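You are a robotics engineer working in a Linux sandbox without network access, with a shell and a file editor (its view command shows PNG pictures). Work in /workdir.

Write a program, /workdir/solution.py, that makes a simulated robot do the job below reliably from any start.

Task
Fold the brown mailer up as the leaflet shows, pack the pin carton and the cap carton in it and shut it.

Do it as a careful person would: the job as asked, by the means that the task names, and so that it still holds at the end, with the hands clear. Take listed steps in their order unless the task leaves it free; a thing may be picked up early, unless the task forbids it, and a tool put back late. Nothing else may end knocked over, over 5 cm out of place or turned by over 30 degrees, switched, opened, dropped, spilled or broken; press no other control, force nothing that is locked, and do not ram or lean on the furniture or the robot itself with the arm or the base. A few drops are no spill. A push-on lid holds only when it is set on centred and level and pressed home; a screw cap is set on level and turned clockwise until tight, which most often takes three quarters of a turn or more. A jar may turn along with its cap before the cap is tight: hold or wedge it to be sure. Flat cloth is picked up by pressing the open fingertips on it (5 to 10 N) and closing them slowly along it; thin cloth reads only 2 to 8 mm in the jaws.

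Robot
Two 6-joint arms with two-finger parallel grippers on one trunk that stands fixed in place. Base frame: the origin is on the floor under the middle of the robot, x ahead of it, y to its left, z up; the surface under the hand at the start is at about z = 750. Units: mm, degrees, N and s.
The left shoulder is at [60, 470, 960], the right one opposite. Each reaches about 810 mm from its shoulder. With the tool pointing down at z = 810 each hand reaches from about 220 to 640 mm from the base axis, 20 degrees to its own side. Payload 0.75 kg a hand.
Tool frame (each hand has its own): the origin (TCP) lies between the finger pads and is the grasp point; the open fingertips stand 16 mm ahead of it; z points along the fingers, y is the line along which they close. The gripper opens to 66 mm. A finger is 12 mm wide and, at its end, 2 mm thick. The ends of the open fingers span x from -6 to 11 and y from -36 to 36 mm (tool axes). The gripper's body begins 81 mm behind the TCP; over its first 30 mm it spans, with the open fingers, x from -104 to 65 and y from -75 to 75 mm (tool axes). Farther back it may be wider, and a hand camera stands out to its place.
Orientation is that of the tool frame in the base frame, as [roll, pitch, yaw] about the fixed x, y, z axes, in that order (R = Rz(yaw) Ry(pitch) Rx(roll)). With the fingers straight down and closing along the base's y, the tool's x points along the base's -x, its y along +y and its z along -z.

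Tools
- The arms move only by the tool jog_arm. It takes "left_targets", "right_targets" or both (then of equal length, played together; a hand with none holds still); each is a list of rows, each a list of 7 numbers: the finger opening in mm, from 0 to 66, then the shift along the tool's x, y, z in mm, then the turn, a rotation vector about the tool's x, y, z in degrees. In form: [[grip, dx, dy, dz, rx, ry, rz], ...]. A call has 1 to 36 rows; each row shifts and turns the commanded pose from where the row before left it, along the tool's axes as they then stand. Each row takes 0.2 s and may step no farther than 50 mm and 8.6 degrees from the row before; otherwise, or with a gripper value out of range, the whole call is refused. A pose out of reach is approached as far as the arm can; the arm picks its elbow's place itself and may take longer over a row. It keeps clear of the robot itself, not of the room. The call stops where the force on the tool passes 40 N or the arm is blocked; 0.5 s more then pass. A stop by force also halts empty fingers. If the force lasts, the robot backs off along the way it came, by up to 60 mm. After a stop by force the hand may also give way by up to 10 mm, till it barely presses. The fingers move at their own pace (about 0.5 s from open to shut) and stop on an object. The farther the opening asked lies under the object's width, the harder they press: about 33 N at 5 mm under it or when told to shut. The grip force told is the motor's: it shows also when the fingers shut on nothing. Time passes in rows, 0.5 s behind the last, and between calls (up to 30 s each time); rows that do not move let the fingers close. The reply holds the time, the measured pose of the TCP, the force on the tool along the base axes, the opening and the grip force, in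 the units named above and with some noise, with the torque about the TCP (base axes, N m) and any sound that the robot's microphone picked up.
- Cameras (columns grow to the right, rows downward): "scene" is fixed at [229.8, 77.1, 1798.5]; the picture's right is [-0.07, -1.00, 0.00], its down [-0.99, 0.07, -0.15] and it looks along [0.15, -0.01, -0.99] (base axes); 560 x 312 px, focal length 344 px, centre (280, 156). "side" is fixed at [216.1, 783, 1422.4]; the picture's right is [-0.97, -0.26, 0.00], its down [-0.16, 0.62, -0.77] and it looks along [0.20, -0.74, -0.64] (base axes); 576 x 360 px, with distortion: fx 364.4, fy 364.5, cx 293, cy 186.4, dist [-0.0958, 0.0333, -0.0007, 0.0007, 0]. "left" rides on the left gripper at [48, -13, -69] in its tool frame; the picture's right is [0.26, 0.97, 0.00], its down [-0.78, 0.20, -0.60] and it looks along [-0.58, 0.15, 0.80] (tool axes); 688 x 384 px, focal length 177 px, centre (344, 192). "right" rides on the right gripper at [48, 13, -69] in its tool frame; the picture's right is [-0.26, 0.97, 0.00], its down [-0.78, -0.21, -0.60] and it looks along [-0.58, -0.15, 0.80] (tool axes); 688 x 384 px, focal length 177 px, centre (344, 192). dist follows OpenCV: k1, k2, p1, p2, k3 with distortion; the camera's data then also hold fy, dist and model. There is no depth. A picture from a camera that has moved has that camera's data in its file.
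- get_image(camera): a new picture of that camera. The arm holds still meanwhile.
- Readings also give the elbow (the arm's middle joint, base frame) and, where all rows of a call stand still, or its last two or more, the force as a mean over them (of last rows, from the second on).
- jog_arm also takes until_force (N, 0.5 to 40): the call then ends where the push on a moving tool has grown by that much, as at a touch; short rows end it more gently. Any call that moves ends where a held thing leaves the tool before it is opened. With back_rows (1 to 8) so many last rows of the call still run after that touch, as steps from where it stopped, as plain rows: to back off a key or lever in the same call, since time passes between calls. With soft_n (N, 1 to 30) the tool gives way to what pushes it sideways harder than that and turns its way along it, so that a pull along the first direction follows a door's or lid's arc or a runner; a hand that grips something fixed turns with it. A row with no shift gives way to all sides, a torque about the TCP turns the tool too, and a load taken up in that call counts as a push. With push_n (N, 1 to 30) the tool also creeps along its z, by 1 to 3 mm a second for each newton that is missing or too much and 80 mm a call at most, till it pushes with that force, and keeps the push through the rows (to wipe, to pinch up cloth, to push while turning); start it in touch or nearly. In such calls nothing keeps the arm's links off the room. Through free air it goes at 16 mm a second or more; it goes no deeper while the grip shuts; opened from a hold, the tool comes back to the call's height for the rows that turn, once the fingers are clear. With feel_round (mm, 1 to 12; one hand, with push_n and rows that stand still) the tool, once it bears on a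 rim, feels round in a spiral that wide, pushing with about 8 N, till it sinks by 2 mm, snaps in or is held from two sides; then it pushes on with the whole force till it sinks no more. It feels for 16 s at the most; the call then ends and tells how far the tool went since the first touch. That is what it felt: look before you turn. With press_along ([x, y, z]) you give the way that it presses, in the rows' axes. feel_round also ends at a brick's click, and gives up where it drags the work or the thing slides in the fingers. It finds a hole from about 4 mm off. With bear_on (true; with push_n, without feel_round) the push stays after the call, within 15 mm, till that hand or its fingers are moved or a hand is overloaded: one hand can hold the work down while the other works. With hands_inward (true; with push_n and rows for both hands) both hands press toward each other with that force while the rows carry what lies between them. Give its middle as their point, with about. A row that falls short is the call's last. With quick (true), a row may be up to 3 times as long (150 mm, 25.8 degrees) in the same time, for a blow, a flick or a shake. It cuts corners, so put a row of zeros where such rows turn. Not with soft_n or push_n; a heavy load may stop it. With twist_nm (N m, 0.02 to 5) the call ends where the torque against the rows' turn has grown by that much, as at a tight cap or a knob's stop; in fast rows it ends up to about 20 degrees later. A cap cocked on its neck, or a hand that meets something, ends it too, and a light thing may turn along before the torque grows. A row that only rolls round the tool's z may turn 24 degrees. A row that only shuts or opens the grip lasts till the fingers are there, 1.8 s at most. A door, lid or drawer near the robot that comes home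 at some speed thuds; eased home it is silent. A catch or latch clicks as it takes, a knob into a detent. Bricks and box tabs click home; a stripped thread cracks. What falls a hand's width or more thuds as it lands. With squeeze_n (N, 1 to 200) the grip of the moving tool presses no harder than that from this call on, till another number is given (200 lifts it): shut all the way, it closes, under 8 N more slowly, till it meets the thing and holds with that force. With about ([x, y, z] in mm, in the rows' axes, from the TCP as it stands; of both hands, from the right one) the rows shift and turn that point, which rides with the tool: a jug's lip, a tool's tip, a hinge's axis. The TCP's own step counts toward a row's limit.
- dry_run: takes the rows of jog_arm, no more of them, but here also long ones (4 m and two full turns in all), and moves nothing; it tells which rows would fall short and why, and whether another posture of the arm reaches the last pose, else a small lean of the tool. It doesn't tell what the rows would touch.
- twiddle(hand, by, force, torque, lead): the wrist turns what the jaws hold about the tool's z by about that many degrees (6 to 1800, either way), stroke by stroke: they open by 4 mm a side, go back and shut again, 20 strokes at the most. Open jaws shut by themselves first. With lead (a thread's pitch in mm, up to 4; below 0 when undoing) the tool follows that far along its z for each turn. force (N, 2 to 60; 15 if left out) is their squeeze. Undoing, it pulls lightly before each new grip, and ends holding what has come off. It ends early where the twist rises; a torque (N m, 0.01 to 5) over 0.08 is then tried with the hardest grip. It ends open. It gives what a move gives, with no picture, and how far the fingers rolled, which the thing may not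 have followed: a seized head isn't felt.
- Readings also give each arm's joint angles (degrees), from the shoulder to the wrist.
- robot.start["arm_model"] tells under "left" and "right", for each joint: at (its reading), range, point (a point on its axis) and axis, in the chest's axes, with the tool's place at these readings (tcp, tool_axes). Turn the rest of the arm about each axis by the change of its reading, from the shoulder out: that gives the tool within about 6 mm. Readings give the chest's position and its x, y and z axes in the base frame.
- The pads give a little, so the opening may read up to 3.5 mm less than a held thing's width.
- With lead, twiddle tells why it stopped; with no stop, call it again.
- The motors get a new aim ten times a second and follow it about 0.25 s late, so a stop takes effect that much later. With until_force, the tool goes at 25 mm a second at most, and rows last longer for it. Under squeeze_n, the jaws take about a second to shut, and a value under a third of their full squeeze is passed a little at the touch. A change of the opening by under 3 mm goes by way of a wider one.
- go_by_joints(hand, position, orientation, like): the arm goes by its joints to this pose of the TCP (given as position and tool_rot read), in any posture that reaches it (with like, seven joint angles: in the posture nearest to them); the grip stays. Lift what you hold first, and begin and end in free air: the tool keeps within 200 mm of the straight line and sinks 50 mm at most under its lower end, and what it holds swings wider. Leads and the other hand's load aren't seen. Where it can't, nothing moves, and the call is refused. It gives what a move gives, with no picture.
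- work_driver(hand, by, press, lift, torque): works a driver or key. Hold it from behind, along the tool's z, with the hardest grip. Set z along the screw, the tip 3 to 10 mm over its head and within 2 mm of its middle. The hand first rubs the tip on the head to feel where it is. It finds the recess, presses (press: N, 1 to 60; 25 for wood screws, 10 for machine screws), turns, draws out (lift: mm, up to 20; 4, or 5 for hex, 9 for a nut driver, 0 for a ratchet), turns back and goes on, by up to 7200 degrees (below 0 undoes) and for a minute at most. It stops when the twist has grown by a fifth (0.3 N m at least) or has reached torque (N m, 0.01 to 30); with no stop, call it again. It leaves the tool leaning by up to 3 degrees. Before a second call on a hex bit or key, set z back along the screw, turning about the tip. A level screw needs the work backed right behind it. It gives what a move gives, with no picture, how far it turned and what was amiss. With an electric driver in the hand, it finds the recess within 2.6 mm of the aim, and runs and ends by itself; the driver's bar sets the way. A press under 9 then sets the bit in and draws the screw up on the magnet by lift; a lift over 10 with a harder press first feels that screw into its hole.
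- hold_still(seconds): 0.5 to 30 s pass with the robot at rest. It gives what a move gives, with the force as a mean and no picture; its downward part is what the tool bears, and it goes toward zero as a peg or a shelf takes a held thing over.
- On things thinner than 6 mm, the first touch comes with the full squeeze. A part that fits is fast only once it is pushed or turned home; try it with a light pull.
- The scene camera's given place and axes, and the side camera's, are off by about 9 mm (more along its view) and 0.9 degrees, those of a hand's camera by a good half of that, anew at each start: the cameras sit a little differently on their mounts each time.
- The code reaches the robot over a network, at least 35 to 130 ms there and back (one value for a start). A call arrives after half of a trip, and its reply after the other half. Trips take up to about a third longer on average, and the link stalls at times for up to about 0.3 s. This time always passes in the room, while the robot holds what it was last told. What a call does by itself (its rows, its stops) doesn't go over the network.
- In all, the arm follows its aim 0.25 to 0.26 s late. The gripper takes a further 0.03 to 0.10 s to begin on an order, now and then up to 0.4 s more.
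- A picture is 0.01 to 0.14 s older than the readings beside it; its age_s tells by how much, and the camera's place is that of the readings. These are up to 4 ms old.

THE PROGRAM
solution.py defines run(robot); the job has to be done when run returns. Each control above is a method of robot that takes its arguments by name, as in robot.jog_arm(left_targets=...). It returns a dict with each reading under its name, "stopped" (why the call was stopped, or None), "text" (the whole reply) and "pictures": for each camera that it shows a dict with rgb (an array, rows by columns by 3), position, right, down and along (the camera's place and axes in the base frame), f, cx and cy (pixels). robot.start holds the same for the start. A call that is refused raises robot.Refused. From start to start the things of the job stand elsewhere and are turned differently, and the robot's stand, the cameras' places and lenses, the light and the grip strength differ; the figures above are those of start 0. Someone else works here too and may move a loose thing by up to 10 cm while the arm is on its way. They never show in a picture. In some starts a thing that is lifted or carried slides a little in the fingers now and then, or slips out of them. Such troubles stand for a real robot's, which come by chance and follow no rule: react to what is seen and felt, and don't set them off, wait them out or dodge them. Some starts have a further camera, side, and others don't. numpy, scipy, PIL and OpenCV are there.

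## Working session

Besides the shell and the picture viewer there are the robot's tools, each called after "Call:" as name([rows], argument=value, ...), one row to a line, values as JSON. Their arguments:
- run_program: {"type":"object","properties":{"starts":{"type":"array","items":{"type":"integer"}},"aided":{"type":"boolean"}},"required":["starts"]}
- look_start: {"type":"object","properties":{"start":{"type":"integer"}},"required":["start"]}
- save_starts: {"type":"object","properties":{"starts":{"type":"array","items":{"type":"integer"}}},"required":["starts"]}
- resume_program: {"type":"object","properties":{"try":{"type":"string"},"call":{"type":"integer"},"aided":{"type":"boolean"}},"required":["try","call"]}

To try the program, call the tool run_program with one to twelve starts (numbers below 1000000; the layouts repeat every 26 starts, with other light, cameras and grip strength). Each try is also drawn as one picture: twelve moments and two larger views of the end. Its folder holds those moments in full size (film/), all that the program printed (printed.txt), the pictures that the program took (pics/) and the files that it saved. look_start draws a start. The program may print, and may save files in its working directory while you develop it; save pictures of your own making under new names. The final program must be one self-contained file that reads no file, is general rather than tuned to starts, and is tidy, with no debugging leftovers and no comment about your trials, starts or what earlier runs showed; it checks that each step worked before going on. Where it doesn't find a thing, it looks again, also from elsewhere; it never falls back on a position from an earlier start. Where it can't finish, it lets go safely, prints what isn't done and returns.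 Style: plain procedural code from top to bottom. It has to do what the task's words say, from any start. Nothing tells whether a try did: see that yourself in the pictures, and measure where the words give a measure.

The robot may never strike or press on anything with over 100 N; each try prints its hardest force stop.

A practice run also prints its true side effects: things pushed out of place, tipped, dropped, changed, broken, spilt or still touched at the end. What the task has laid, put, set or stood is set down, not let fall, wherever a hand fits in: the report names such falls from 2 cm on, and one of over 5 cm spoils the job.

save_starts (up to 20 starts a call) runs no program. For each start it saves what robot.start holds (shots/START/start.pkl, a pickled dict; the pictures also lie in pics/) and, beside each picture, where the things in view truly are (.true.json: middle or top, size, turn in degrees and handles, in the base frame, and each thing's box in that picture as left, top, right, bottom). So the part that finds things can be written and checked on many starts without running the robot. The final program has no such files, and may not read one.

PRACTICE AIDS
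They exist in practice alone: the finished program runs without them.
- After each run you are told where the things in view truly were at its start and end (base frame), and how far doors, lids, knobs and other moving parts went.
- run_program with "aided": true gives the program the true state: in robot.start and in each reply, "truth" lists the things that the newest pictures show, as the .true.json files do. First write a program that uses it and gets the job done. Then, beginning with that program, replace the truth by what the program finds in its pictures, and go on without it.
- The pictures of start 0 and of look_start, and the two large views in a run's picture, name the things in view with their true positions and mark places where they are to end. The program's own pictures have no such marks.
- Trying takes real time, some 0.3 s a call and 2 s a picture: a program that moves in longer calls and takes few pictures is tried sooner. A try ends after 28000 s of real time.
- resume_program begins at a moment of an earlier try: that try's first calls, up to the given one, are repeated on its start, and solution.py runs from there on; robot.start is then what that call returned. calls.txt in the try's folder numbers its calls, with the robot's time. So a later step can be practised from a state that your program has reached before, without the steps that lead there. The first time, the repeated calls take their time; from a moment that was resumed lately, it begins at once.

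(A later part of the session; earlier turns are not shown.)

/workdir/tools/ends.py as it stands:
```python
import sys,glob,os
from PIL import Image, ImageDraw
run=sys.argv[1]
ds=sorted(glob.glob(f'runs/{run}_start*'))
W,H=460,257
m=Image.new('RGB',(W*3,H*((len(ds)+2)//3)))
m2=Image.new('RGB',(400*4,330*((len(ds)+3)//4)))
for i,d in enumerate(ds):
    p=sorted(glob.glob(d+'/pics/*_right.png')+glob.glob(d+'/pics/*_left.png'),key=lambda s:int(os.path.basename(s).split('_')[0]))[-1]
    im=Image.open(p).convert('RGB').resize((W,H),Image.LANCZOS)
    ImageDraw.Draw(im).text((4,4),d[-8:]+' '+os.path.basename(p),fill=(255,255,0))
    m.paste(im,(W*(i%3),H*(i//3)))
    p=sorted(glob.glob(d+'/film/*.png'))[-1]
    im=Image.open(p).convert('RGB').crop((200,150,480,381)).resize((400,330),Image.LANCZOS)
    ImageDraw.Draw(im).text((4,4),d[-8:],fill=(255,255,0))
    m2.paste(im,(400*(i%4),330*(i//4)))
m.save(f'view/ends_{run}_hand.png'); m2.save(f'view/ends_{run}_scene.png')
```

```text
truly, at the start (base frame, mm): brown mailer middle [321.0, -55.0, 751.0], turned -124.0 degrees; pin carton middle [410.0, 285.0, 758.0], turned 26.0 degrees; brown mailer inside top [324.0, -57.0, 753.0], turned -124.0 degrees; cap carton middle [319.0, -334.0, 759.0], turned -172.0 degrees; brown mailer right back ear middle [327.0, -188.0, 751.0], turned to 0.0 degrees (shut 90.0, open 0.0); brown mailer right lid wing middle [399.0, -226.0, 751.0], turned to 0.0 degrees (shut 90.0, open 0.0); brown mailer left front ear middle [315.0, 79.0, 751.0], turned to -0.0 degrees (shut 90.0, open 0.0); brown mailer front wall middle [254.0, -9.0, 751.0], turned to 0.0 degrees (shut 90.0, open 0.0); brown mailer right outer wall middle [255.0, -152.0, 751.0], turned to -0.0 degrees (shut 90.0, open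 0.0); brown mailer right wall top middle [236.0, -179.0, 751.0], turned to -0.0 degrees (shut 90.0, open 0.0); brown mailer back wall middle [388.0, -100.0, 751.0], turned to -0.0 degrees (shut 90.0, open 0.0); brown mailer lid middle [454.0, -145.0, 751.0], turned to -0.0 degrees (shut 90.0, open 0.0); brown mailer right inner wall middle [219.0, -206.0, 751.0], turned to -0.0 degrees (shut 90.0, open 0.0); brown mailer left outer wall middle [387.0, 43.0, 751.0], turned to -0.0 degrees (shut 90.0, open 0.0); brown mailer left wall top middle [406.0, 70.0, 751.0], turned to -0.0 degrees (shut 90.0, open 0.0); brown mailer tuck flap middle [517.0, -187.0, 751.0], turned to -0.0 degrees (shut 90.0, open 0.0)
truly, at the end (base frame, mm): brown mailer middle [392.0, 8.0, 751.0], turned -89.0 degrees; pin carton middle [392.0, 40.0, 761.0], turned 3.0 degrees; cap carton middle [393.0, -26.0, 762.0], turned -179.0 degrees; green plug middle [295.0, -605.0, 757.0], turned -90.0 degrees; red plug middle [367.0, -605.0, 757.0], turned -90.0 degrees; black plug middle [439.0, -603.0, 757.0], turned -90.0 degrees; white plug middle [331.0, -683.0, 757.0], turned -90.0 degrees; blue plug middle [403.0, -685.0, 757.0], turned -90.0 degrees; yellow plug middle [475.0, -685.0, 757.0], turned -90.0 degrees
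truly, parts that move: brown mailer right back ear turns from 90 (shut) to 0 (open) degrees: 0 at the start, -41.1 to 143.9 on the way, 89.6 at the end; brown mailer right lid wing turns from 90 (shut) to 0 (open) degrees: 0 at the start, -10.8 to 156.1 on the way, 89 at the end; brown mailer left front ear turns from 90 (shut) to 0 (open) degrees: -0 at the start, -12.6 to 137.1 on the way, 89.4 at the end; brown mailer front wall turns from 90 (shut) to 0 (open) degrees: 0 at the start, 0 to 140.9 on the way, 86.6 at the end; brown mailer right outer wall turns from 90 (shut) to 0 (open) degrees: -0 at the start, -1.3 to 90.4 on the way, 89.5 at the end; brown mailer right wall top turns from 90 (shut) to 0 (open) degrees: -0 at the start, -0.8 to 98.6 on the way, 91.1 at the end; brown mailer back wall turns from 90 (shut) to 0 (open) degrees: -0 at the start, -0 to 151.5 on the way, 91.3 at the end; brown mailer lid turns from 90 (shut) to 0 (open) degrees: -0 at the start, -3.6 to 91.4 on the way, 91.4 at the end
Trying to fold the tuck flap and the left wing: the mailer is not seen as it should be
Trying to fold the right wing: the mailer is not seen as it should be
The mailer is folded, packed and shut.

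start 528: the program ran to its end; ended at 1257 s after 496 calls; force stops 0; side effects: none; picture: runs/083_start528/film.png
truly, at the start (base frame, mm): brown mailer middle [395.0, 0.0, 751.0], turned -89.0 degrees; pin carton middle [552.0, 268.0, 758.0], turned 50.0 degrees; brown mailer inside top [399.0, 0.0, 753.0], turned -89.0 degrees; cap carton middle [401.0, -291.0, 759.0], turned 64.0 degrees; brown mailer right front ear middle [318.0, -110.0, 751.0], turned to -0.0 degrees (shut 90.0, open 0.0); brown mailer right outer wall middle [398.0, -118.0, 751.0], turned to -0.0 degrees (shut 90.0, open 0.0); brown mailer right wall top middle [399.0, -151.0, 751.0], turned to -0.0 degrees (shut 90.0, open 0.0); brown mailer right inner wall middle [400.0, -183.0, 751.0], turned to -0.0 degrees (shut 90.0, open 0.0); brown mailer front wall middle [315.0, -2.0, 751.0], turned to 0.0 degrees (shut 90.0, open 0.0); brown mailer right back ear middle [478.0, -106.0, 751.0], turned to 0.0 degrees (shut 90.0, open 0.0); brown mailer back wall middle [476.0, 2.0, 751.0], turned to -0.0 degrees (shut 90.0, open 0.0); brown mailer left front ear middle [313.0, 105.0, 751.0], turned to -0.0 degrees (shut 90.0, open 0.0); brown mailer right lid wing middle [558.0, -95.0, 751.0], turned to 0.0 degrees (shut 90.0, open 0.0); brown mailer left outer wall middle [392.0, 118.0, 751.0], turned to -0.0 degrees (shut 90.0, open 0.0); brown mailer lid middle [556.0, 4.0, 751.0], turned to -0.0 degrees (shut 90.0, open 0.0); brown mailer left back ear middle [472.0, 109.0, 751.0], turned to 0.0 degrees (shut 90.0, open 0.0)
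truly, at the end (base frame, mm): brown mailer middle [393.0, 0.0, 751.0], turned -91.0 degrees; pin carton middle [390.0, 31.0, 761.0], turned 0.0 degrees; brown mailer inside top [397.0, 0.0, 753.0], turned -91.0 degrees; cap carton middle [388.0, -35.0, 762.0], turned 180.0 degrees; green plug middle [345.0, -555.0, 757.0], turned -90.0 degrees; red plug middle [417.0, -555.0, 757.0], turned -90.0 degrees; white plug middle [381.0, -633.0, 757.0], turned -90.0 degrees; blue plug middle [453.0, -635.0, 757.0], turned -90.0 degrees; black plug middle [489.0, -553.0, 757.0], turned -90.0 degrees; yellow plug middle [525.0, -635.0, 757.0], turned -90.0 degrees
truly, parts that move: brown mailer right front ear turns from 90 (shut) to 0 (open) degrees: -0 at the start, -20.5 to 143.1 on the way, 89.4 at the end; brown mailer right outer wall turns from 90 (shut) to 0 (open) degrees: -0 at the start, -1.2 to 90.4 on the way, 89.5 at the end; brown mailer right wall top turns from 90 (shut) to 0 (open) degrees: -0 at the start, -0.7 to 99.7 on the way, 92.6 at the end; brown mailer right inner wall turns from 90 (shut) to 0 (open) degrees: -0 at the start, -0.3 to 99.5 on the way, 86.7 at the end; brown mailer front wall turns from 90 (shut) to 0 (open) degrees: 0 at the start, 0 to 143.7 on the way, 84.3 at the end; brown mailer right back ear turns from 90 (shut) to 0 (open) degrees: 0 at the start, -38.1 to 145.2 on the way, 89.5 at the end; brown mailer back wall turns from 90 (shut) to 0 (open) degrees: -0 at the start, -0 to 150.7 on the way, 91.3 at the end; brown mailer left front ear turns from 90 (shut) to 0 (open) degrees: -0 at the start, -20.5 to 146.4 on the way, 89.4 at the end
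The mailer is folded, packed and shut.

start 529: the program ran to its end; ended at 1222 s after 484 calls; force stops 0; side effects: none; picture: runs/083_start529/film.png
truly, at the start (base frame, mm): brown mailer middle [355.0, -44.0, 751.0], turned -77.0 degrees; pin carton middle [342.0, 241.0, 758.0], turned -112.0 degrees; brown mailer inside top [359.0, -43.0, 753.0], turned -77.0 degrees; cap carton middle [569.0, -387.0, 759.0], turned 65.0 degrees; brown mailer left outer wall middle [329.0, 71.0, 751.0], turned to -0.0 degrees (shut 90.0, open 0.0); brown mailer left wall top middle [322.0, 103.0, 751.0], turned to -0.0 degrees (shut 90.0, open 0.0); brown mailer left inner wall middle [315.0, 134.0, 751.0], turned to -0.0 degrees (shut 90.0, open 0.0); brown mailer left back ear middle [409.0, 78.0, 751.0], turned to 0.0 degrees (shut 90.0, open 0.0); brown mailer left front ear middle [254.0, 43.0, 751.0], turned to -0.0 degrees (shut 90.0, open 0.0); brown mailer left lid wing middle [490.0, 87.0, 751.0], turned to 0.0 degrees (shut 90.0, open 0.0); brown mailer back wall middle [434.0, -26.0, 751.0], turned to -0.0 degrees (shut 90.0, open 0.0); brown mailer front wall middle [276.0, -62.0, 751.0], turned to 0.0 degrees (shut 90.0, open 0.0); brown mailer right front ear middle [301.0, -166.0, 751.0], turned to -0.0 degrees (shut 90.0, open 0.0); brown mailer right outer wall middle [381.0, -159.0, 751.0], turned to -0.0 degrees (shut 90.0, open 0.0); brown mailer lid middle [512.0, -9.0, 751.0], turned to -0.0 degrees (shut 90.0, open 0.0); brown mailer right wall top middle [388.0, -191.0, 751.0], turned to -0.0 degrees (shut 90.0, open 0.0)
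truly, at the end (base frame, mm): brown mailer middle [392.0, 1.0, 751.0], turned -90.0 degrees; pin carton middle [395.0, 34.0, 761.0], turned 180.0 degrees; brown mailer inside top [396.0, 1.0, 753.0], turned -90.0 degrees; cap carton middle [393.0, -32.0, 762.0], turned 180.0 degrees; green plug middle [345.0, -605.0, 757.0], turned -90.0 degrees; red plug middle [417.0, -605.0, 757.0], turned -90.0 degrees; white plug middle [381.0, -683.0, 757.0], turned -90.0 degrees; black plug middle [489.0, -603.0, 757.0], turned -90.0 degrees; blue plug middle [453.0, -685.0, 757.0], turned -90.0 degrees; yellow plug middle [525.0, -685.0, 757.0], turned -90.0 degrees
truly, parts that move: brown mailer left outer wall turns from 90 (shut) to 0 (open) degrees: -0 at the start, -0.1 to 90.4 on the way, 89.5 at the end; brown mailer left wall top turns from 90 (shut) to 0 (open) degrees: -0 at the start, -0.1 to 99 on the way, 92.8 at the end; brown mailer left inner wall turns from 90 (shut) to 0 (open) degrees: -0 at the start, -0 to 101.1 on the way, 86.5 at the end; brown mailer left back ear turns from 90 (shut) to 0 (open) degrees: 0 at the start, -32.3 to 144.9 on the way, 89.5 at the end; brown mailer left front ear turns from 90 (shut) to 0 (open) degrees: -0 at the start, -13.4 to 140.1 on the way, 89.4 at the end; brown mailer left lid wing turns from 90 (shut) to 0 (open) degrees: 0 at the start, 0 to 154.8 on the way, 89 at the end; brown mailer back wall turns from 90 (shut) to 0 (open) degrees: -0 at the start, -0 to 149.3 on the way, 91.3 at the end; brown mailer front wall turns from 90 (shut) to 0 (open) degrees: 0 at the start, 0 to 141.3 on the way, 86.8 at the end
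The mailer is folded, packed and shut.

start 530: the program ran to its end; ended at 1356 s after 558 calls; force stops 0; side effects: none; picture: runs/083_start530/film.png
truly, at the start (base frame, mm): brown mailer middle [361.0, 148.0, 751.0], turned -116.0 degrees; pin carton middle [364.0, 397.0, 758.0], turned 87.0 degrees; brown mailer inside top [365.0, 146.0, 753.0], turned -116.0 degrees; cap carton middle [528.0, -188.0, 759.0], turned -79.0 degrees; brown mailer right inner wall middle [281.0, -17.0, 751.0], turned to -0.0 degrees (shut 90.0, open 0.0); brown mailer right wall top middle [295.0, 12.0, 751.0], turned to -0.0 degrees (shut 90.0, open 0.0); brown mailer right outer wall middle [309.0, 42.0, 751.0], turned to -0.0 degrees (shut 90.0, open 0.0); brown mailer left front ear middle [337.0, 279.0, 751.0], turned to -0.0 degrees (shut 90.0, open 0.0); brown mailer right front ear middle [242.0, 86.0, 751.0], turned to -0.0 degrees (shut 90.0, open 0.0); brown mailer right back ear middle [385.0, 16.0, 751.0], turned to 0.0 degrees (shut 90.0, open 0.0); brown mailer left outer wall middle [413.0, 254.0, 751.0], turned to -0.0 degrees (shut 90.0, open 0.0); brown mailer left wall top middle [427.0, 283.0, 751.0], turned to -0.0 degrees (shut 90.0, open 0.0); brown mailer left inner wall middle [442.0, 312.0, 751.0], turned to -0.0 degrees (shut 90.0, open 0.0); brown mailer front wall middle [289.0, 183.0, 751.0], turned to 0.0 degrees (shut 90.0, open 0.0); brown mailer right lid wing middle [462.0, -11.0, 751.0], turned to 0.0 degrees (shut 90.0, open 0.0); brown mailer back wall middle [434.0, 112.0, 751.0], turned to -0.0 degrees (shut 90.0, open 0.0)
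truly, at the end (base frame, mm): brown mailer middle [398.0, 0.0, 751.0], turned -91.0 degrees; pin carton middle [395.0, 31.0, 761.0], turned -1.0 degrees; cap carton middle [394.0, -34.0, 762.0], turned -1.0 degrees; white plug middle [331.0, -533.0, 757.0], turned -90.0 degrees; green plug middle [295.0, -455.0, 757.0], turned -90.0 degrees; red plug middle [367.0, -455.0, 757.0], turned -90.0 degrees; blue plug middle [403.0, -535.0, 757.0], turned -90.0 degrees; black plug middle [439.0, -453.0, 757.0], turned -90.0 degrees; yellow plug middle [475.0, -535.0, 757.0], turned -90.0 degrees
truly, parts that move: brown mailer right inner wall turns from 90 (shut) to 0 (open) degrees: -0 at the start, -0.2 to 98.3 on the way, 86.6 at the end; brown mailer right wall top turns from 90 (shut) to 0 (open) degrees: -0 at the start, -0.5 to 98.4 on the way, 92.7 at the end; brown mailer right outer wall turns from 90 (shut) to 0 (open) degrees: -0 at the start, -1.6 to 90.4 on the way, 89.5 at the end; brown mailer left front ear turns from 90 (shut) to 0 (open) degrees: -0 at the start, -10.2 to 149.4 on the way, 89.4 at the end; brown mailer right front ear turns from 90 (shut) to 0 (open) degrees: -0 at the start, -10.2 to 147.8 on the way, 89.4 at the end; brown mailer right back ear turns from 90 (shut) to 0 (open) degrees: 0 at the start, -38.1 to 139.1 on the way, 89.5 at the end; brown mailer left outer wall turns from 90 (shut) to 0 (open) degrees: -0 at the start, -0.1 to 90.4 on the way, 89.5 at the end; brown mailer left wall top turns from 90 (shut) to 0 (open) degrees: -0 at the start, -0 to 99.4 on the way, 92.6 at the end
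Trying to move the pin carton aside: a carton slipped out of the fingers
Trying to pack the cap carton: a carton slipped out of the fingers
Trying to pack the cap carton: the cap carton had to be slid within reach first
The mailer is folded, packed and shut.

start 531: the program ran to its end; ended at 1274 s after 495 calls; force stops 0; side effects: none; picture: runs/083_start531/film.png
truly, at the start (base frame, mm): brown mailer middle [300.0, -83.0, 751.0], turned -66.0 degrees; pin carton middle [385.0, 143.0, 758.0], turned -122.0 degrees; brown mailer inside top [303.0, -82.0, 753.0], turned -66.0 degrees; cap carton middle [295.0, -326.0, 759.0], turned 116.0 degrees; brown mailer left outer wall middle [251.0, 24.0, 751.0], turned to -0.0 degrees (shut 90.0, open 0.0); brown mailer left back ear middle [328.0, 47.0, 751.0], turned to 0.0 degrees (shut 90.0, open 0.0); brown mailer left wall top middle [238.0, 54.0, 751.0], turned to -0.0 degrees (shut 90.0, open 0.0); brown mailer left inner wall middle [225.0, 84.0, 751.0], turned to -0.0 degrees (shut 90.0, open 0.0); brown mailer right inner wall middle [375.0, -250.0, 751.0], turned to -0.0 degrees (shut 90.0, open 0.0); brown mailer right wall top middle [361.0, -221.0, 751.0], turned to -0.0 degrees (shut 90.0, open 0.0); brown mailer right front ear middle [271.0, -214.0, 751.0], turned to -0.0 degrees (shut 90.0, open 0.0); brown mailer right outer wall middle [348.0, -191.0, 751.0], turned to -0.0 degrees (shut 90.0, open 0.0); brown mailer left front ear middle [183.0, -18.0, 751.0], turned to -0.0 degrees (shut 90.0, open 0.0); brown mailer left lid wing middle [406.0, 72.0, 751.0], turned to 0.0 degrees (shut 90.0, open 0.0); brown mailer back wall middle [374.0, -50.0, 751.0], turned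 to -0.0 degrees (shut 90.0, open 0.0); brown mailer lid middle [446.0, -18.0, 751.0], turned to -0.0 degrees (shut 90.0, open 0.0)
truly, at the end (base frame, mm): brown mailer middle [380.0, 2.0, 751.0], turned -97.0 degrees; pin carton middle [386.0, 40.0, 761.0], turned 170.0 degrees; brown mailer inside top [383.0, 2.0, 753.0], turned -97.0 degrees; cap carton middle [369.0, -30.0, 762.0], turned 171.0 degrees; red plug middle [317.0, -655.0, 757.0], turned -90.0 degrees; green plug middle [245.0, -655.0, 757.0], turned -90.0 degrees; black plug middle [389.0, -653.0, 757.0], turned -90.0 degrees; white plug middle [281.0, -733.0, 757.0], turned -90.0 degrees; blue plug middle [353.0, -735.0, 757.0], turned -90.0 degrees
truly, parts that move: brown mailer left outer wall turns from 90 (shut) to 0 (open) degrees: -0 at the start, -0.1 to 90.4 on the way, 89.5 at the end; brown mailer left back ear turns from 90 (shut) to 0 (open) degrees: 0 at the start, -35.3 to 145.5 on the way, 89.5 at the end; brown mailer left wall top turns from 90 (shut) to 0 (open) degrees: -0 at the start, -0.1 to 98.5 on the way, 91.6 at the end; brown mailer left inner wall turns from 90 (shut) to 0 (open) degrees: -0 at the start, -0 to 114.5 on the way, 87.6 at the end; brown mailer right inner wall turns from 90 (shut) to 0 (open) degrees: -0 at the start, -0.1 to 119.3 on the way, 87.7 at the end; brown mailer right wall top turns from 90 (shut) to 0 (open) degrees: -0 at the start, -0.3 to 98.7 on the way, 91.6 at the end; brown mailer right front ear turns from 90 (shut) to 0 (open) degrees: -0 at the start, -11.8 to 139.7 on the way, 89.4 at the end; brown mailer right outer wall turns from 90 (shut) to 0 (open) degrees: -0 at the start, -1.6 to 90.4 on the way, 89.5 at the end
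The mailer is folded, packed and shut.

start 532: the program ran to its end; ended at 1238 s after 496 calls; force stops 0; side effects: none; picture: runs/083_start532/film.png
truly, at the start (base frame, mm): brown mailer middle [326.0, -7.0, 751.0], turned -70.0 degrees; pin carton middle [315.0, 318.0, 758.0], turned 84.0 degrees; brown mailer inside top [330.0, -5.0, 753.0], turned -70.0 degrees; cap carton middle [348.0, -275.0, 759.0], turned 25.0 degrees; brown mailer left back ear middle [364.0, 121.0, 751.0], turned to 0.0 degrees (shut 90.0, open 0.0); brown mailer left outer wall middle [286.0, 104.0, 751.0], turned to -0.0 degrees (shut 90.0, open 0.0); brown mailer left wall top middle [275.0, 135.0, 751.0], turned to -0.0 degrees (shut 90.0, open 0.0); brown mailer left inner wall middle [264.0, 165.0, 751.0], turned to -0.0 degrees (shut 90.0, open 0.0); brown mailer left lid wing middle [444.0, 140.0, 751.0], turned to 0.0 degrees (shut 90.0, open 0.0); brown mailer right front ear middle [288.0, -135.0, 751.0], turned to -0.0 degrees (shut 90.0, open 0.0); brown mailer left front ear middle [215.0, 67.0, 751.0], turned to -0.0 degrees (shut 90.0, open 0.0); brown mailer right wall top middle [377.0, -149.0, 751.0], turned to -0.0 degrees (shut 90.0, open 0.0); brown mailer right outer wall middle [366.0, -118.0, 751.0], turned to -0.0 degrees (shut 90.0, open 0.0); brown mailer back wall middle [402.0, 21.0, 751.0], turned to -0.0 degrees (shut 90.0, open 0.0); brown mailer right inner wall middle [388.0, -179.0, 751.0], turned to -0.0 degrees (shut 90.0, open 0.0); brown mailer lid middle [477.0, 48.0, 751.0], turned to -0.0 degrees (shut 90.0, open 0.0)
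truly, at the end (base frame, mm): brown mailer middle [385.0, 9.0, 751.0], turned -92.0 degrees; pin carton middle [386.0, 41.0, 761.0], turned -1.0 degrees; brown mailer inside top [389.0, 9.0, 753.0], turned -92.0 degrees; cap carton middle [384.0, -26.0, 762.0], turned 0.0 degrees; green plug middle [295.0, -555.0, 757.0], turned -90.0 degrees; red plug middle [367.0, -555.0, 757.0], turned -90.0 degrees; white plug middle [331.0, -633.0, 757.0], turned -90.0 degrees; black plug middle [439.0, -553.0, 757.0], turned -90.0 degrees; blue plug middle [403.0, -635.0, 757.0], turned -90.0 degrees; yellow plug middle [475.0, -635.0, 757.0], turned -90.0 degrees
truly, parts that move: brown mailer left back ear turns from 90 (shut) to 0 (open) degrees: 0 at the start, -38.7 to 141.1 on the way, 89.5 at the end; brown mailer left outer wall turns from 90 (shut) to 0 (open) degrees: -0 at the start, -0.1 to 90.4 on the way, 89.5 at the end; brown mailer left wall top turns from 90 (shut) to 0 (open) degrees: -0 at the start, -0.3 to 98.1 on the way, 92.5 at the end; brown mailer left inner wall turns from 90 (shut) to 0 (open) degrees: -0 at the start, -0.4 to 103.7 on the way, 86.7 at the end; brown mailer left lid wing turns from 90 (shut) to 0 (open) degrees: 0 at the start, 0 to 152.8 on the way, 89 at the end; brown mailer right front ear turns from 90 (shut) to 0 (open) degrees: -0 at the start, -12.8 to 146.8 on the way, 89.4 at the end; brown mailer left front ear turns from 90 (shut) to 0 (open) degrees: -0 at the start, -12.8 to 138.3 on the way, 89.4 at the end; brown mailer right wall top turns from 90 (shut) to 0 (open) degrees: -0 at the start, -0.7 to 99.4 on the way, 91 at the end
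The mailer is folded, packed and shut.

start 533: the program ran to its end; ended at 1239 s after 493 calls; force stops 0; side effects: none; picture: runs/083_start533/film.png
truly, at the start (base frame, mm): brown mailer middle [347.0, -62.0, 751.0], turned -83.0 degrees; pin carton middle [370.0, 231.0, 758.0], turned 174.0 degrees; brown mailer inside top [351.0, -61.0, 753.0], turned -83.0 degrees; cap carton middle [527.0, -260.0, 759.0], turned -106.0 degrees; brown mailer left front ear middle [254.0, 35.0, 751.0], turned to -0.0 degrees (shut 90.0, open 0.0); brown mailer left wall top middle [328.0, 88.0, 751.0], turned to -0.0 degrees (shut 90.0, open 0.0); brown mailer left outer wall middle [332.0, 55.0, 751.0], turned to -0.0 degrees (shut 90.0, open 0.0); brown mailer left inner wall middle [324.0, 120.0, 751.0], turned to -0.0 degrees (shut 90.0, open 0.0); brown mailer right front ear middle [282.0, -178.0, 751.0], turned to -0.0 degrees (shut 90.0, open 0.0); brown mailer right outer wall middle [362.0, -179.0, 751.0], turned to -0.0 degrees (shut 90.0, open 0.0); brown mailer right wall top middle [366.0, -211.0, 751.0], turned to -0.0 degrees (shut 90.0, open 0.0); brown mailer front wall middle [267.0, -72.0, 751.0], turned to 0.0 degrees (shut 90.0, open 0.0); brown mailer right inner wall middle [370.0, -243.0, 751.0], turned to -0.0 degrees (shut 90.0, open 0.0); brown mailer left back ear middle [412.0, 55.0, 751.0], turned to 0.0 degrees (shut 90.0, open 0.0); brown mailer right back ear middle [440.0, -158.0, 751.0], turned to 0.0 degrees (shut 90.0, open 0.0); brown mailer back wall middle [427.0, -51.0, 751.0], turned to -0.0 degrees (shut 90.0, open 0.0)
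truly, at the end (base frame, mm): brown mailer middle [383.0, 0.0, 751.0], turned -91.0 degrees; pin carton middle [379.0, 33.0, 761.0], turned -3.0 degrees; brown mailer inside top [387.0, 0.0, 753.0], turned -91.0 degrees; cap carton middle [381.0, -31.0, 762.0], turned -1.0 degrees; green plug middle [345.0, -605.0, 757.0], turned -90.0 degrees; red plug middle [417.0, -605.0, 757.0], turned -90.0 degrees; white plug middle [381.0, -683.0, 757.0], turned -90.0 degrees; black plug middle [489.0, -603.0, 757.0], turned -90.0 degrees; blue plug middle [453.0, -685.0, 757.0], turned -90.0 degrees; yellow plug middle [525.0, -685.0, 757.0], turned -90.0 degrees
truly, parts that move: brown mailer left front ear turns from 90 (shut) to 0 (open) degrees: -0 at the start, -12.3 to 143.3 on the way, 89.4 at the end; brown mailer left wall top turns from 90 (shut) to 0 (open) degrees: -0 at the start, -0.3 to 98.3 on the way, 91.9 at the end; brown mailer left outer wall turns from 90 (shut) to 0 (open) degrees: -0 at the start, -0.1 to 90.4 on the way, 89.5 at the end; brown mailer left inner wall turns from 90 (shut) to 0 (open) degrees: -0 at the start, -0.3 to 114.3 on the way, 87.3 at the end; brown mailer right front ear turns from 90 (shut) to 0 (open) degrees: -0 at the start, -12.3 to 146.8 on the way, 89.4 at the end; brown mailer right outer wall turns from 90 (shut) to 0 (open) degrees: -0 at the start, -1.3 to 90.4 on the way, 89.5 at the end; brown mailer right wall top turns from 90 (shut) to 0 (open) degrees: -0 at the start, -0.6 to 98.5 on the way, 92.8 at the end; brown mailer front wall turns from 90 (shut) to 0 (open) degrees: 0 at the start, 0 to 140.8 on the way, 85.7 at the end
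The mailer is folded, packed and shut.

start 534: the program ran to its end; ended at 1265 s after 512 calls; force stops 0; side effects: none; picture: runs/083_start534/film.png
truly, at the start (base frame, mm): brown mailer middle [397.0, -9.0, 751.0], turned -119.0 degrees; pin carton middle [347.0, 316.0, 758.0], turned 53.0 degrees; brown mailer inside top [400.0, -11.0, 753.0], turned -119.0 degrees; cap carton middle [417.0, -237.0, 759.0], turned -90.0 degrees; brown mailer right outer wall middle [340.0, -112.0, 751.0], turned to -0.0 degrees (shut 90.0, open 0.0); brown mailer right wall top middle [324.0, -141.0, 751.0], turned to -0.0 degrees (shut 90.0, open 0.0); brown mailer right front ear middle [275.0, -65.0, 751.0], turned to -0.0 degrees (shut 90.0, open 0.0); brown mailer right inner wall middle [309.0, -169.0, 751.0], turned to -0.0 degrees (shut 90.0, open 0.0); brown mailer right back ear middle [415.0, -142.0, 751.0], turned to 0.0 degrees (shut 90.0, open 0.0); brown mailer left front ear middle [379.0, 123.0, 751.0], turned to -0.0 degrees (shut 90.0, open 0.0); brown mailer front wall middle [326.0, 30.0, 751.0], turned to 0.0 degrees (shut 90.0, open 0.0); brown mailer back wall middle [468.0, -48.0, 751.0], turned to -0.0 degrees (shut 90.0, open 0.0); brown mailer right lid wing middle [490.0, -173.0, 751.0], turned to 0.0 degrees (shut 90.0, open 0.0); brown mailer left outer wall middle [454.0, 94.0, 751.0], turned to -0.0 degrees (shut 90.0, open 0.0); brown mailer left wall top middle [470.0, 123.0, 751.0], turned to -0.0 degrees (shut 90.0, open 0.0); brown mailer left inner wall middle [485.0, 151.0, 751.0], turned to -0.0 degrees (shut 90.0, open 0.0)
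truly, at the end (base frame, mm): brown mailer middle [384.0, 3.0, 751.0], turned -88.0 degrees; pin carton middle [388.0, 36.0, 761.0], turned 0.0 degrees; brown mailer inside top [388.0, 3.0, 753.0], turned -88.0 degrees; cap carton middle [385.0, -30.0, 762.0], turned 1.0 degrees; green plug middle [345.0, -555.0, 757.0], turned -90.0 degrees; red plug middle [417.0, -555.0, 757.0], turned -90.0 degrees; white plug middle [381.0, -633.0, 757.0], turned -90.0 degrees; black plug middle [489.0, -553.0, 757.0], turned -90.0 degrees; blue plug middle [453.0, -635.0, 757.0], turned -90.0 degrees; yellow plug middle [525.0, -635.0, 757.0], turned -90.0 degrees
truly, parts that move: brown mailer right outer wall turns from 90 (shut) to 0 (open) degrees: -0 at the start, -1.5 to 90.4 on the way, 89.5 at the end; brown mailer right wall top turns from 90 (shut) to 0 (open) degrees: -0 at the start, -0.7 to 98.4 on the way, 92.1 at the end; brown mailer right front ear turns from 90 (shut) to 0 (open) degrees: -0 at the start, -10 to 143.6 on the way, 89.4 at the end; brown mailer right inner wall turns from 90 (shut) to 0 (open) degrees: -0 at the start, -0.3 to 99.1 on the way, 87.2 at the end; brown mailer right back ear turns from 90 (shut) to 0 (open) degrees: 0 at the start, -32.4 to 147.3 on the way, 89.5 at the end; brown mailer left front ear turns from 90 (shut) to 0 (open) degrees: -0 at the start, -10 to 143.4 on the way, 89.4 at the end; brown mailer front wall turns from 90 (shut) to 0 (open) degrees: 0 at the start, 0 to 139.6 on the way, 85.3 at the end; brown mailer back wall turns from 90 (shut) to 0 (open) degrees: -0 at the start, -0 to 149.3 on the way, 91.3 at the end
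The mailer is folded, packed and shut.

start 535: the program ran to its end; ended at 1089 s after 472 calls; force stops 0; side effects: none; picture: runs/083_start535/film.png
truly, at the start (base frame, mm): brown mailer middle [317.0, 61.0, 751.0], turned -84.0 degrees; pin carton middle [315.0, 365.0, 758.0], turned -115.0 degrees; brown mailer inside top [321.0, 61.0, 753.0], turned -84.0 degrees; cap carton middle [522.0, -155.0, 759.0], turned 100.0 degrees; blue plug middle [403.0, -585.0, 757.0], turned -90.0 degrees; white plug middle [331.0, -583.0, 757.0], turned -90.0 degrees; yellow plug middle [475.0, -585.0, 757.0], turned -90.0 degrees; red plug middle [367.0, -505.0, 757.0], turned -90.0 degrees; black plug middle [439.0, -503.0, 757.0], turned -90.0 degrees; green plug middle [295.0, -505.0, 757.0], turned -90.0 degrees; brown mailer left lid wing middle [465.0, 177.0, 751.0], turned to 0.0 degrees (shut 90.0, open 0.0); brown mailer left inner wall middle [296.0, 243.0, 751.0], turned to -0.0 degrees (shut 90.0, open 0.0); brown mailer left back ear middle [384.0, 177.0, 751.0], turned to 0.0 degrees (shut 90.0, open 0.0); brown mailer left wall top middle [300.0, 211.0, 751.0], turned to -0.0 degrees (shut 90.0, open 0.0); brown mailer left outer wall middle [304.0, 178.0, 751.0], turned to -0.0 degrees (shut 90.0, open 0.0); brown mailer lid middle [476.0, 79.0, 751.0], turned to -0.0 degrees (shut 90.0, open 0.0)
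truly, at the end (base frame, mm): brown mailer middle [378.0, 0.0, 751.0], turned -91.0 degrees; pin carton middle [379.0, 29.0, 761.0], turned 180.0 degrees; brown mailer inside top [382.0, 0.0, 753.0], turned -91.0 degrees; cap carton middle [498.0, -319.0, 759.0], turned 140.0 degrees; green plug middle [295.0, -505.0, 757.0], turned -90.0 degrees; red plug middle [367.0, -505.0, 757.0], turned -90.0 degrees; white plug middle [331.0, -583.0, 757.0], turned -90.0 degrees; blue plug middle [403.0, -585.0, 757.0], turned -90.0 degrees; black plug middle [439.0, -503.0, 757.0], turned -90.0 degrees; yellow plug middle [475.0, -585.0, 757.0], turned -90.0 degrees
truly, parts that move: brown mailer left lid wing turns from 90 (shut) to 0 (open) degrees: 0 at the start, -4 to 0.3 on the way, -1 at the end; brown mailer left inner wall turns from 90 (shut) to 0 (open) degrees: -0 at the start, -0 to 103.1 on the way, 84.6 at the end; brown mailer left back ear turns from 90 (shut) to 0 (open) degrees: 0 at the start, -46.1 to 149.3 on the way, 89.4 at the end; brown mailer left wall top turns from 90 (shut) to 0 (open) degrees: -0 at the start, -0.1 to 98.6 on the way, 94.7 at the end; brown mailer left outer wall turns from 90 (shut) to 0 (open) degrees: -0 at the start, -0.1 to 90.4 on the way, 89.5 at the end; brown mailer lid turns from 90 (shut) to 0 (open) degrees: -0 at the start, -2.4 to 1.3 on the way, -0.5 at the end; brown mailer left front ear turns from 90 (shut) to 0 (open) degrees: -0 at the start, -12.5 to 144.5 on the way, 89.4 at the end; brown mailer front wall turns from 90 (shut) to 0 (open) degrees: 0 at the start, 0 to 140.8 on the way, 88.8 at the end
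Trying to pack the cap carton: the cap carton has moved
Trying to pack the cap carton: the cap carton has moved
Trying to pack the cap carton: the cap carton has moved
Trying to pack the cap carton: the cap carton has moved
Trying to pack the cap carton: the cap carton has moved
Trying to pack the cap carton: the cap carton has moved
Not done: pack the cap carton; fold the tuck flap and the left wing; fold the right wing; shut the lid
```

```bash
cd /workdir && python3 tools/ends.py 083 && cat src/d_pack.py && ls runs/083_start535/pics | tail -40
```

```text
# ---------------------------------------------------------------- the cartons

CARTONS = {'left': ('pin carton', 'blue', (80.0, 54.0, 17.0)), 'right': ('cap carton', 'orange', (66.0, 46.0, 18.0))}
SWEPT = ((230, 520, 265), (340, 410, 360), (200, 555, 215), (200, 650, 135))        # x from, x to and |y| of where the work passes low


def find_carton(view, hand, near, span, cell, yaws, lift=0.0):
    """Search a picture for a carton's top, a coloured frame round a white label; gives (x, y, yaw) and a score."""
    _, colour, (length, width, height) = CARTONS[hand]
    half, reach = int(56 / cell), (np.array(span) / cell).astype(int)
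    flat = plan_view(view, view[colour], height + lift, cell, near, half + reach)
    flat = cv2.morphologyEx(flat, cv2.MORPH_TOPHAT, cv2.getStructuringElement(cv2.MORPH_ELLIPSE, (int(27 / cell) | 1,) * 2))
    x, y = np.mgrid[-half:half + 1, -half:half + 1] * cell
    blur = max(cell, 0.6 * np.linalg.norm(camera_of(view, [*near[:2], 0])[1]) / view['lens'][0])
    best = (-1.0, None)
    for yaw in yaws:
        along, across = (np.abs(x * line[0] + y * line[1]) for line in (heading(yaw), heading(yaw + 90)))
        top, label = (np.clip(0.5 + np.minimum(share * length / 2 - along, share * width / 2 - across) / blur / 2.5, 0, 1)
                      for share in (1.0, 0.78))
        frame = (top - label - (top - label).mean()).astype(np.float32)
        power = cv2.matchTemplate(flat ** 2, np.ones_like(frame), cv2.TM_CCORR)
        scores = cv2.matchTemplate(flat, frame, cv2.TM_CCORR) / np.sqrt((power + 0.002 * frame.size) * (frame ** 2).sum())
        row, column = np.unravel_index(np.argmax(scores), scores.shape)
        if scores[row, column] > best[0]:
            best = (scores[row, column], np.array([near[0] + cell * (row - reach[0]), near[1] + cell * (column - reach[1]), yaw]))
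    return best[1], best[0]


def seek_carton(hand):
    """Where a carton lies on the table, seen from above or else by a hand's camera."""
    for camera in ('scene', hand, OTHER[hand]):
        if camera in SIDE:
            jump(camera, to_box((400, 270 * SIDE[camera], TABLE + 280)), box_axes().T @ own(camera, 90, 0, 90), grip=66)
        place, score = find_carton(take(camera), hand, (440, 0), (240, 590), 3.0, range(0, 180, 6)); tell('seek %s %.2f' % (f0(place), score))
        if camera in SIDE:
            rest(camera)
        if score > (0.55 if camera in SIDE else 0.42):
            return place
    raise Trouble('the %s is not to be seen' % CARTONS[hand][0])


def sight_carton(hand, near):
    """A close look with the hand's own camera at a carton on the table."""
    view = take(hand)
    place = find_carton(view, hand, near, (120, 120), 3.0, near[2] + np.arange(-90, 90, 6))[0]
    place, score = find_carton(view, hand, place, (7, 7), 1.0, place[2] + np.arange(-6, 7, 1.5)); tell('sight %s %.2f' % (f0(place - near), score))
    require(score > 0.5, 'the %s is not under the hand' % CARTONS[hand][0])
    return place


def grasp_axes(yaw, tilt):
    """Fingers closing across a carton whose length lies along yaw; the camera is at that end and the body leans away from it."""
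    return turn([0, 0, yaw]) @ turn([0, -tilt, 0]) @ tilted(0, 0, 0)


def over(place, height, tilt, grip=None):
    """The waypoint of a hand that grasps a carton at place = (x, y, yaw) of the base frame."""
    return way(to_box((*place[:2], TABLE + height)), box_axes().T @ grasp_axes(place[2], tilt), grip)


def clear_of_box(point, rotation):
    """Whether the gripper, its fingertips at a point of the base frame, keeps off the box and its upright lid."""
    outline = np.vstack([GRIPPER, (GRIPPER + np.roll(GRIPPER, 2, 0)) / 2, [(-110, 0, -138), (3, 36, 16), (3, -36, 16)]])
    a, b, z = np.array([to_box(point + rotation @ (each - fingertip(0, 0))) for each in outline]).T
    walls = (np.abs(a) < 58) & (np.abs(b) < 95) & (z < 68)
    lid = (np.abs(a - 52) < 28) & (np.abs(b) < 140) & (z < 225)
    return angle('back wall') < 30 or not (walls | lid).any()


def graspable(hand, place, tilt):
    poses = [(np.array([*place[:2], TABLE + height]), grasp_axes(place[2], tilt)) for height in (5, 80)]
    return all(within_reach(hand, *pose) and clear_of_box(*pose) for pose in poses)


def easy_yaw(hand, place):
    """Of the two ways round to grasp a carton, the one from which the wrist can turn it into the box."""
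    x, y = place[:2] - shoulder(hand)[:2]
    bearing = np.degrees(np.arctan2(y, x))
    return bearing + SIDE[hand] * ((SIDE[hand] * (place[2] - bearing) - 30) % 180 + 30)


def holding(hand):
    return abs(opening(hand) - CARTONS[hand][2][1]) < 6


def pick(hand, place, tilt):
    """Grasp the carton that lies at place and lift it a little."""
    jump(hand, *over(place, 85, tilt)[:2], grip=66)
    for height, slip in ((30, 20), (6, 8)):
        seen = sight_carton(hand, place)
        require(np.linalg.norm(seen - place) < slip, 'the %s has moved' % CARTONS[hand][0])
        place = seen
        move(hand, [over(place, height, tilt)], pace=0.4 * height + 4)
    require(lag(hand)[2] < 6, 'a finger came down on the %s' % CARTONS[hand][0])
    move(hand, [way(grip=CARTONS[hand][2][1] - 6), way(), way(), way()], pace=10); tell('grasp', hand)
    require(holding(hand), 'the %s is not in the fingers' % CARTONS[hand][0])
    STATE[hand]['holds'] = 'carton'
    move(hand, [over(place, 21, tilt)], pace=8); tell('lift', hand)
    return place


def in_the_way(hand, place, margin):
    length, width, _ = CARTONS[hand][2]
    for along, across in np.mgrid[-0.5:0.6:0.5, -0.5:0.6:0.5].reshape(2, -1).T:
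        x, y, _ = to_base((along * length, across * width, 0), place)
        spot = tuple(float(v) for v in to_box((x, y, TABLE))[:2])
        if (any(near - margin < x < far + margin and abs(y) < wide + margin for near, far, wide in SWEPT)
                or any(cv2.pointPolygonTest(np.array(each, np.float32), spot, True) > -margin for each in OUTLINES.values())):
            return True
    return False


def slide_carton(hand, place, towards):
    """Slide a carton that no grasp reaches some way towards a point, with the shut fingertips pressed on its top."""
    shift = np.array([*(towards - place[:2]), 0])
    shift *= min(1, 85 / np.linalg.norm(shift))
    top = np.array([*place[:2], TABLE + CARTONS[hand][2][2]])
    postures = [own(hand, aside, lean, camera) for lean in (0, 15, 28, 40) for camera in (180, 90, 45) for aside in range(0, 360, 30)]
    easy = [each for each in postures if all(within_reach(hand, point, each) and clear_of_box(point, each)
                                             for end in (top, top + shift) for point in (end, end - 70 * each[:, 2]))]
    require(easy, 'the %s lies out of reach' % CARTONS[hand][0])
    jump(hand, to_box(top - 70 * easy[0][:, 2]), box_axes().T @ easy[0], grip=66)
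    seen = sight_carton(hand, place)
    require(np.linalg.norm(seen - place) < 20, 'the %s has moved' % CARTONS[hand][0])
    top[:2] = seen[:2]
    pull = 2 * box_axes().T @ shift / np.linalg.norm(shift)
    move(hand, [way(grip=0), way(), way(to_box(top + 10 * UP))], pace=12)
    move(hand, [way(to_box(top), push=-5 * UP)], pace=2); tell('on top', hand)
    for point in np.linspace(to_box(top), to_box(top + shift), 7):
        point[2] = np.clip(where(hand)[2], point[2] - 4, point[2] + 4)
        move(hand, [way(point, push=pull - 7 * UP)], pace=2.5); tell('slid', hand)
    let_go(hand)
    rest(hand)


def park(hand, place):
    """Carry a carton, low over the table, to where it is out of the hands' way and lies well for packing.

    The table may end on the left, and cables lie on the right, so it goes little farther out than it was.
    One that cannot be grasped where it lies is only slid nearer, for the next attempt."""
    side = SIDE[hand]
    widest = np.clip(place[1] + 25, 268, 390) if hand == 'left' else 345
    spots = [np.array([x, side * y, side * yaw]) 
             for x in range(470, 590, 15) for y in np.arange(widest, 245, -15) for yaw in (40, 15, 90)]
    spots.sort(key=lambda spot: np.linalg.norm(spot[:2] - place[:2]) + 3 * max(0, spot[0] - 500))
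    for spot in [each for each in spots if graspable(hand, each, 12) and not in_the_way(hand, each, 9)][:6]:
        for tilt in (12, -12, 0, 24, -24, 34, -34):
            for swivel in (spot[2] - place[2] + 90) % 180 - np.array([90, 270, -90]):
                for yaw in (place[2], place[2] + 180):
                    route = np.linspace([*place[:2], yaw], [*spot[:2], yaw + swivel], 13)
                    if abs(swivel) < 140 and all(graspable(hand, each, tilt) for each in route):
                        pick(hand, route[0], tilt)
                        move(hand, [over(each, 21, tilt) for each in route[3::3]], pace=14)
                        require(holding(hand), 'the %s slipped out of the fingers' % CARTONS[hand][0])
                        move(hand, [over(route[-1], 5.5, tilt)], pace=4); tell('parked', hand)
                        STATE[hand]['holds'] = None
                        move(hand, [way(grip=66), way(), way(), over(route[-1], 85, tilt)], pace=15)
                        rest(hand)
                        return
    slide_carton(hand, place, np.array([410, side * min(widest, 330)]))
    raise Trouble('the %s had to be slid within reach first' % CARTONS[hand][0])


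def clear_carton(hand):
    """See that a carton lies out of the way of the folding."""
    locate()
    place = seek_carton(hand)
    if in_the_way(hand, place, 3):
        park(hand, place)
        require(not in_the_way(hand, seek_carton(hand), -5), 'it does not lie where it was put')


def packed(view):
    """The cartons that lie in the box, with their places in the mailer's frame.

    Brown card round any white label looks a little like the orange frame, so a second find at one spot must be a clear one."""
    found = {}
    for hand, (_, _, size) in CARTONS.items():
        place, score = find_carton(view, hand, STATE['box'], (45, 75), 1.5, STATE['box'][2] + np.arange(-90, 90, 6), CARD)
        label = plan_view(view, (view['brown'] < 0.45) * view['clear'], CARD + size[2], 2.0, place, (6, 6)).mean()
        point = to_box((*place[:2], TABLE)); tell('packed %s %.2f %.2f' % (f0(point), score, label))
        taken = any(np.linalg.norm(point - each) < 40 for each in found.values())
        if score > (0.5 if taken else 0.35) and label > 0.6 and abs(point[0]) < 30 and abs(point[1]) < 60:
            found[hand] = point
    return found


def look_inside(hand):
    jump(hand, (-45, 130 * SIDE[hand], 170), own(hand, 120, 38, 110), grip=66)
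    return take(hand)


def stow(hand, place, lift):
    """Carry the carton held at place over the side wall and set it down on its half of the floor, or lift mm higher.

    In the box the hand leans inwards, to keep its outer finger off the wall."""
    side, width = SIDE[hand], CARTONS[hand][2][1]
    b = side * (57 - width / 2)

    def leaning(degrees):
        return turn([side * degrees, 0, 0]) @ grasp_axes(0, 12)

    beside = [*to_base((np.clip(where(hand)[0], 10, 130), side * 295, 0))[:2], STATE['box'][2]]
    move(hand, [over(each, 24, 12) for each in np.linspace(place, beside, 5)[1:]] + [way((10, side * 190, 24))], pace=16)
    check_place()
    move(hand, [way((0, side * 160, 80), leaning(0)), way((0, b + side, 80))], pace=20); tell('above', hand)
    require(holding(hand), 'the %s slipped out of the fingers' % CARTONS[hand][0])
    tip = where(hand)
    place, score = find_carton(take(hand), hand, to_base(tip), (30, 8), 1.5, STATE['box'][2] + np.arange(-9, 10, 3), tip[2] - 6)
    a = 1 + (np.clip(tip[0] - to_box((*place[:2], TABLE))[0], -22, 16) if score > 0.4 else 0); tell('held %.1f %.2f' % (a, score))
    move(hand, [way((a, b + side, 30 + lift), leaning(4)), way((a, b, 16 + lift), leaning(5)), way((a, b, 9.5 + lift))], pace=6); tell('down', hand)
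    require(lag(hand)[2] < 9, 'the %s caught on something' % CARTONS[hand][0])
    STATE[hand]['holds'] = None
    move(hand, [way(None, leaning(8), width + 4), way(), way()], pace=6); tell('open', hand)
    move(hand, [way((a, b, 34 + lift))], pace=6)
    move(hand, [way((-5, b + side * 3, 90), leaning(0)), way((-30, side * 150, 130))], pace=20); tell('out', hand)


def pack(hand):
    """Put this hand's carton into the box, unless it lies there already."""
    for each in SIDE:
        free_hand(each)
    locate()
    if np.abs((STATE['box'] - HOME) / (20, 20, 7)).max() > 1:
        clamp_front_wall('left' if STATE['box'][1] > 0 else 'right', 88)
        for each in SIDE:
            free_hand(each)
    locate(hand)
    inside = packed(look_inside(hand))
    if hand not in inside:
        rest(hand)
        for _ in range(2):
            place = seek_carton(hand)
            place[2] = easy_yaw(hand, place)
            if graspable(hand, place, 12):
                break
            park(hand, place)
        stow(hand, pick(hand, place, 12), 18 * any(SIDE[hand] * other[1] > -16 for other in inside.values()))
        locate(hand)
        require(hand in packed(look_inside(hand)), 'it is not seen in the box')
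    rest(hand)
459_scene.json
459_scene.png
461_right.json
461_right.png
467_scene.json
467_scene.png
469_scene.json
469_scene.png
470_right.json
470_right.png
472_right.json
472_right.png
474_scene.json
474_scene.png
476_right.json
476_right.png
482_scene.json
482_scene.png
484_scene.json
484_scene.png
485_right.json
485_right.png
487_right.json
487_right.png
489_scene.json
489_scene.png
491_right.json
491_right.png
497_scene.json
497_scene.png
499_scene.json
499_scene.png
500_right.json
500_right.png
502_right.json
502_right.png
504_scene.json
504_scene.png
506_right.json
506_right.png
```

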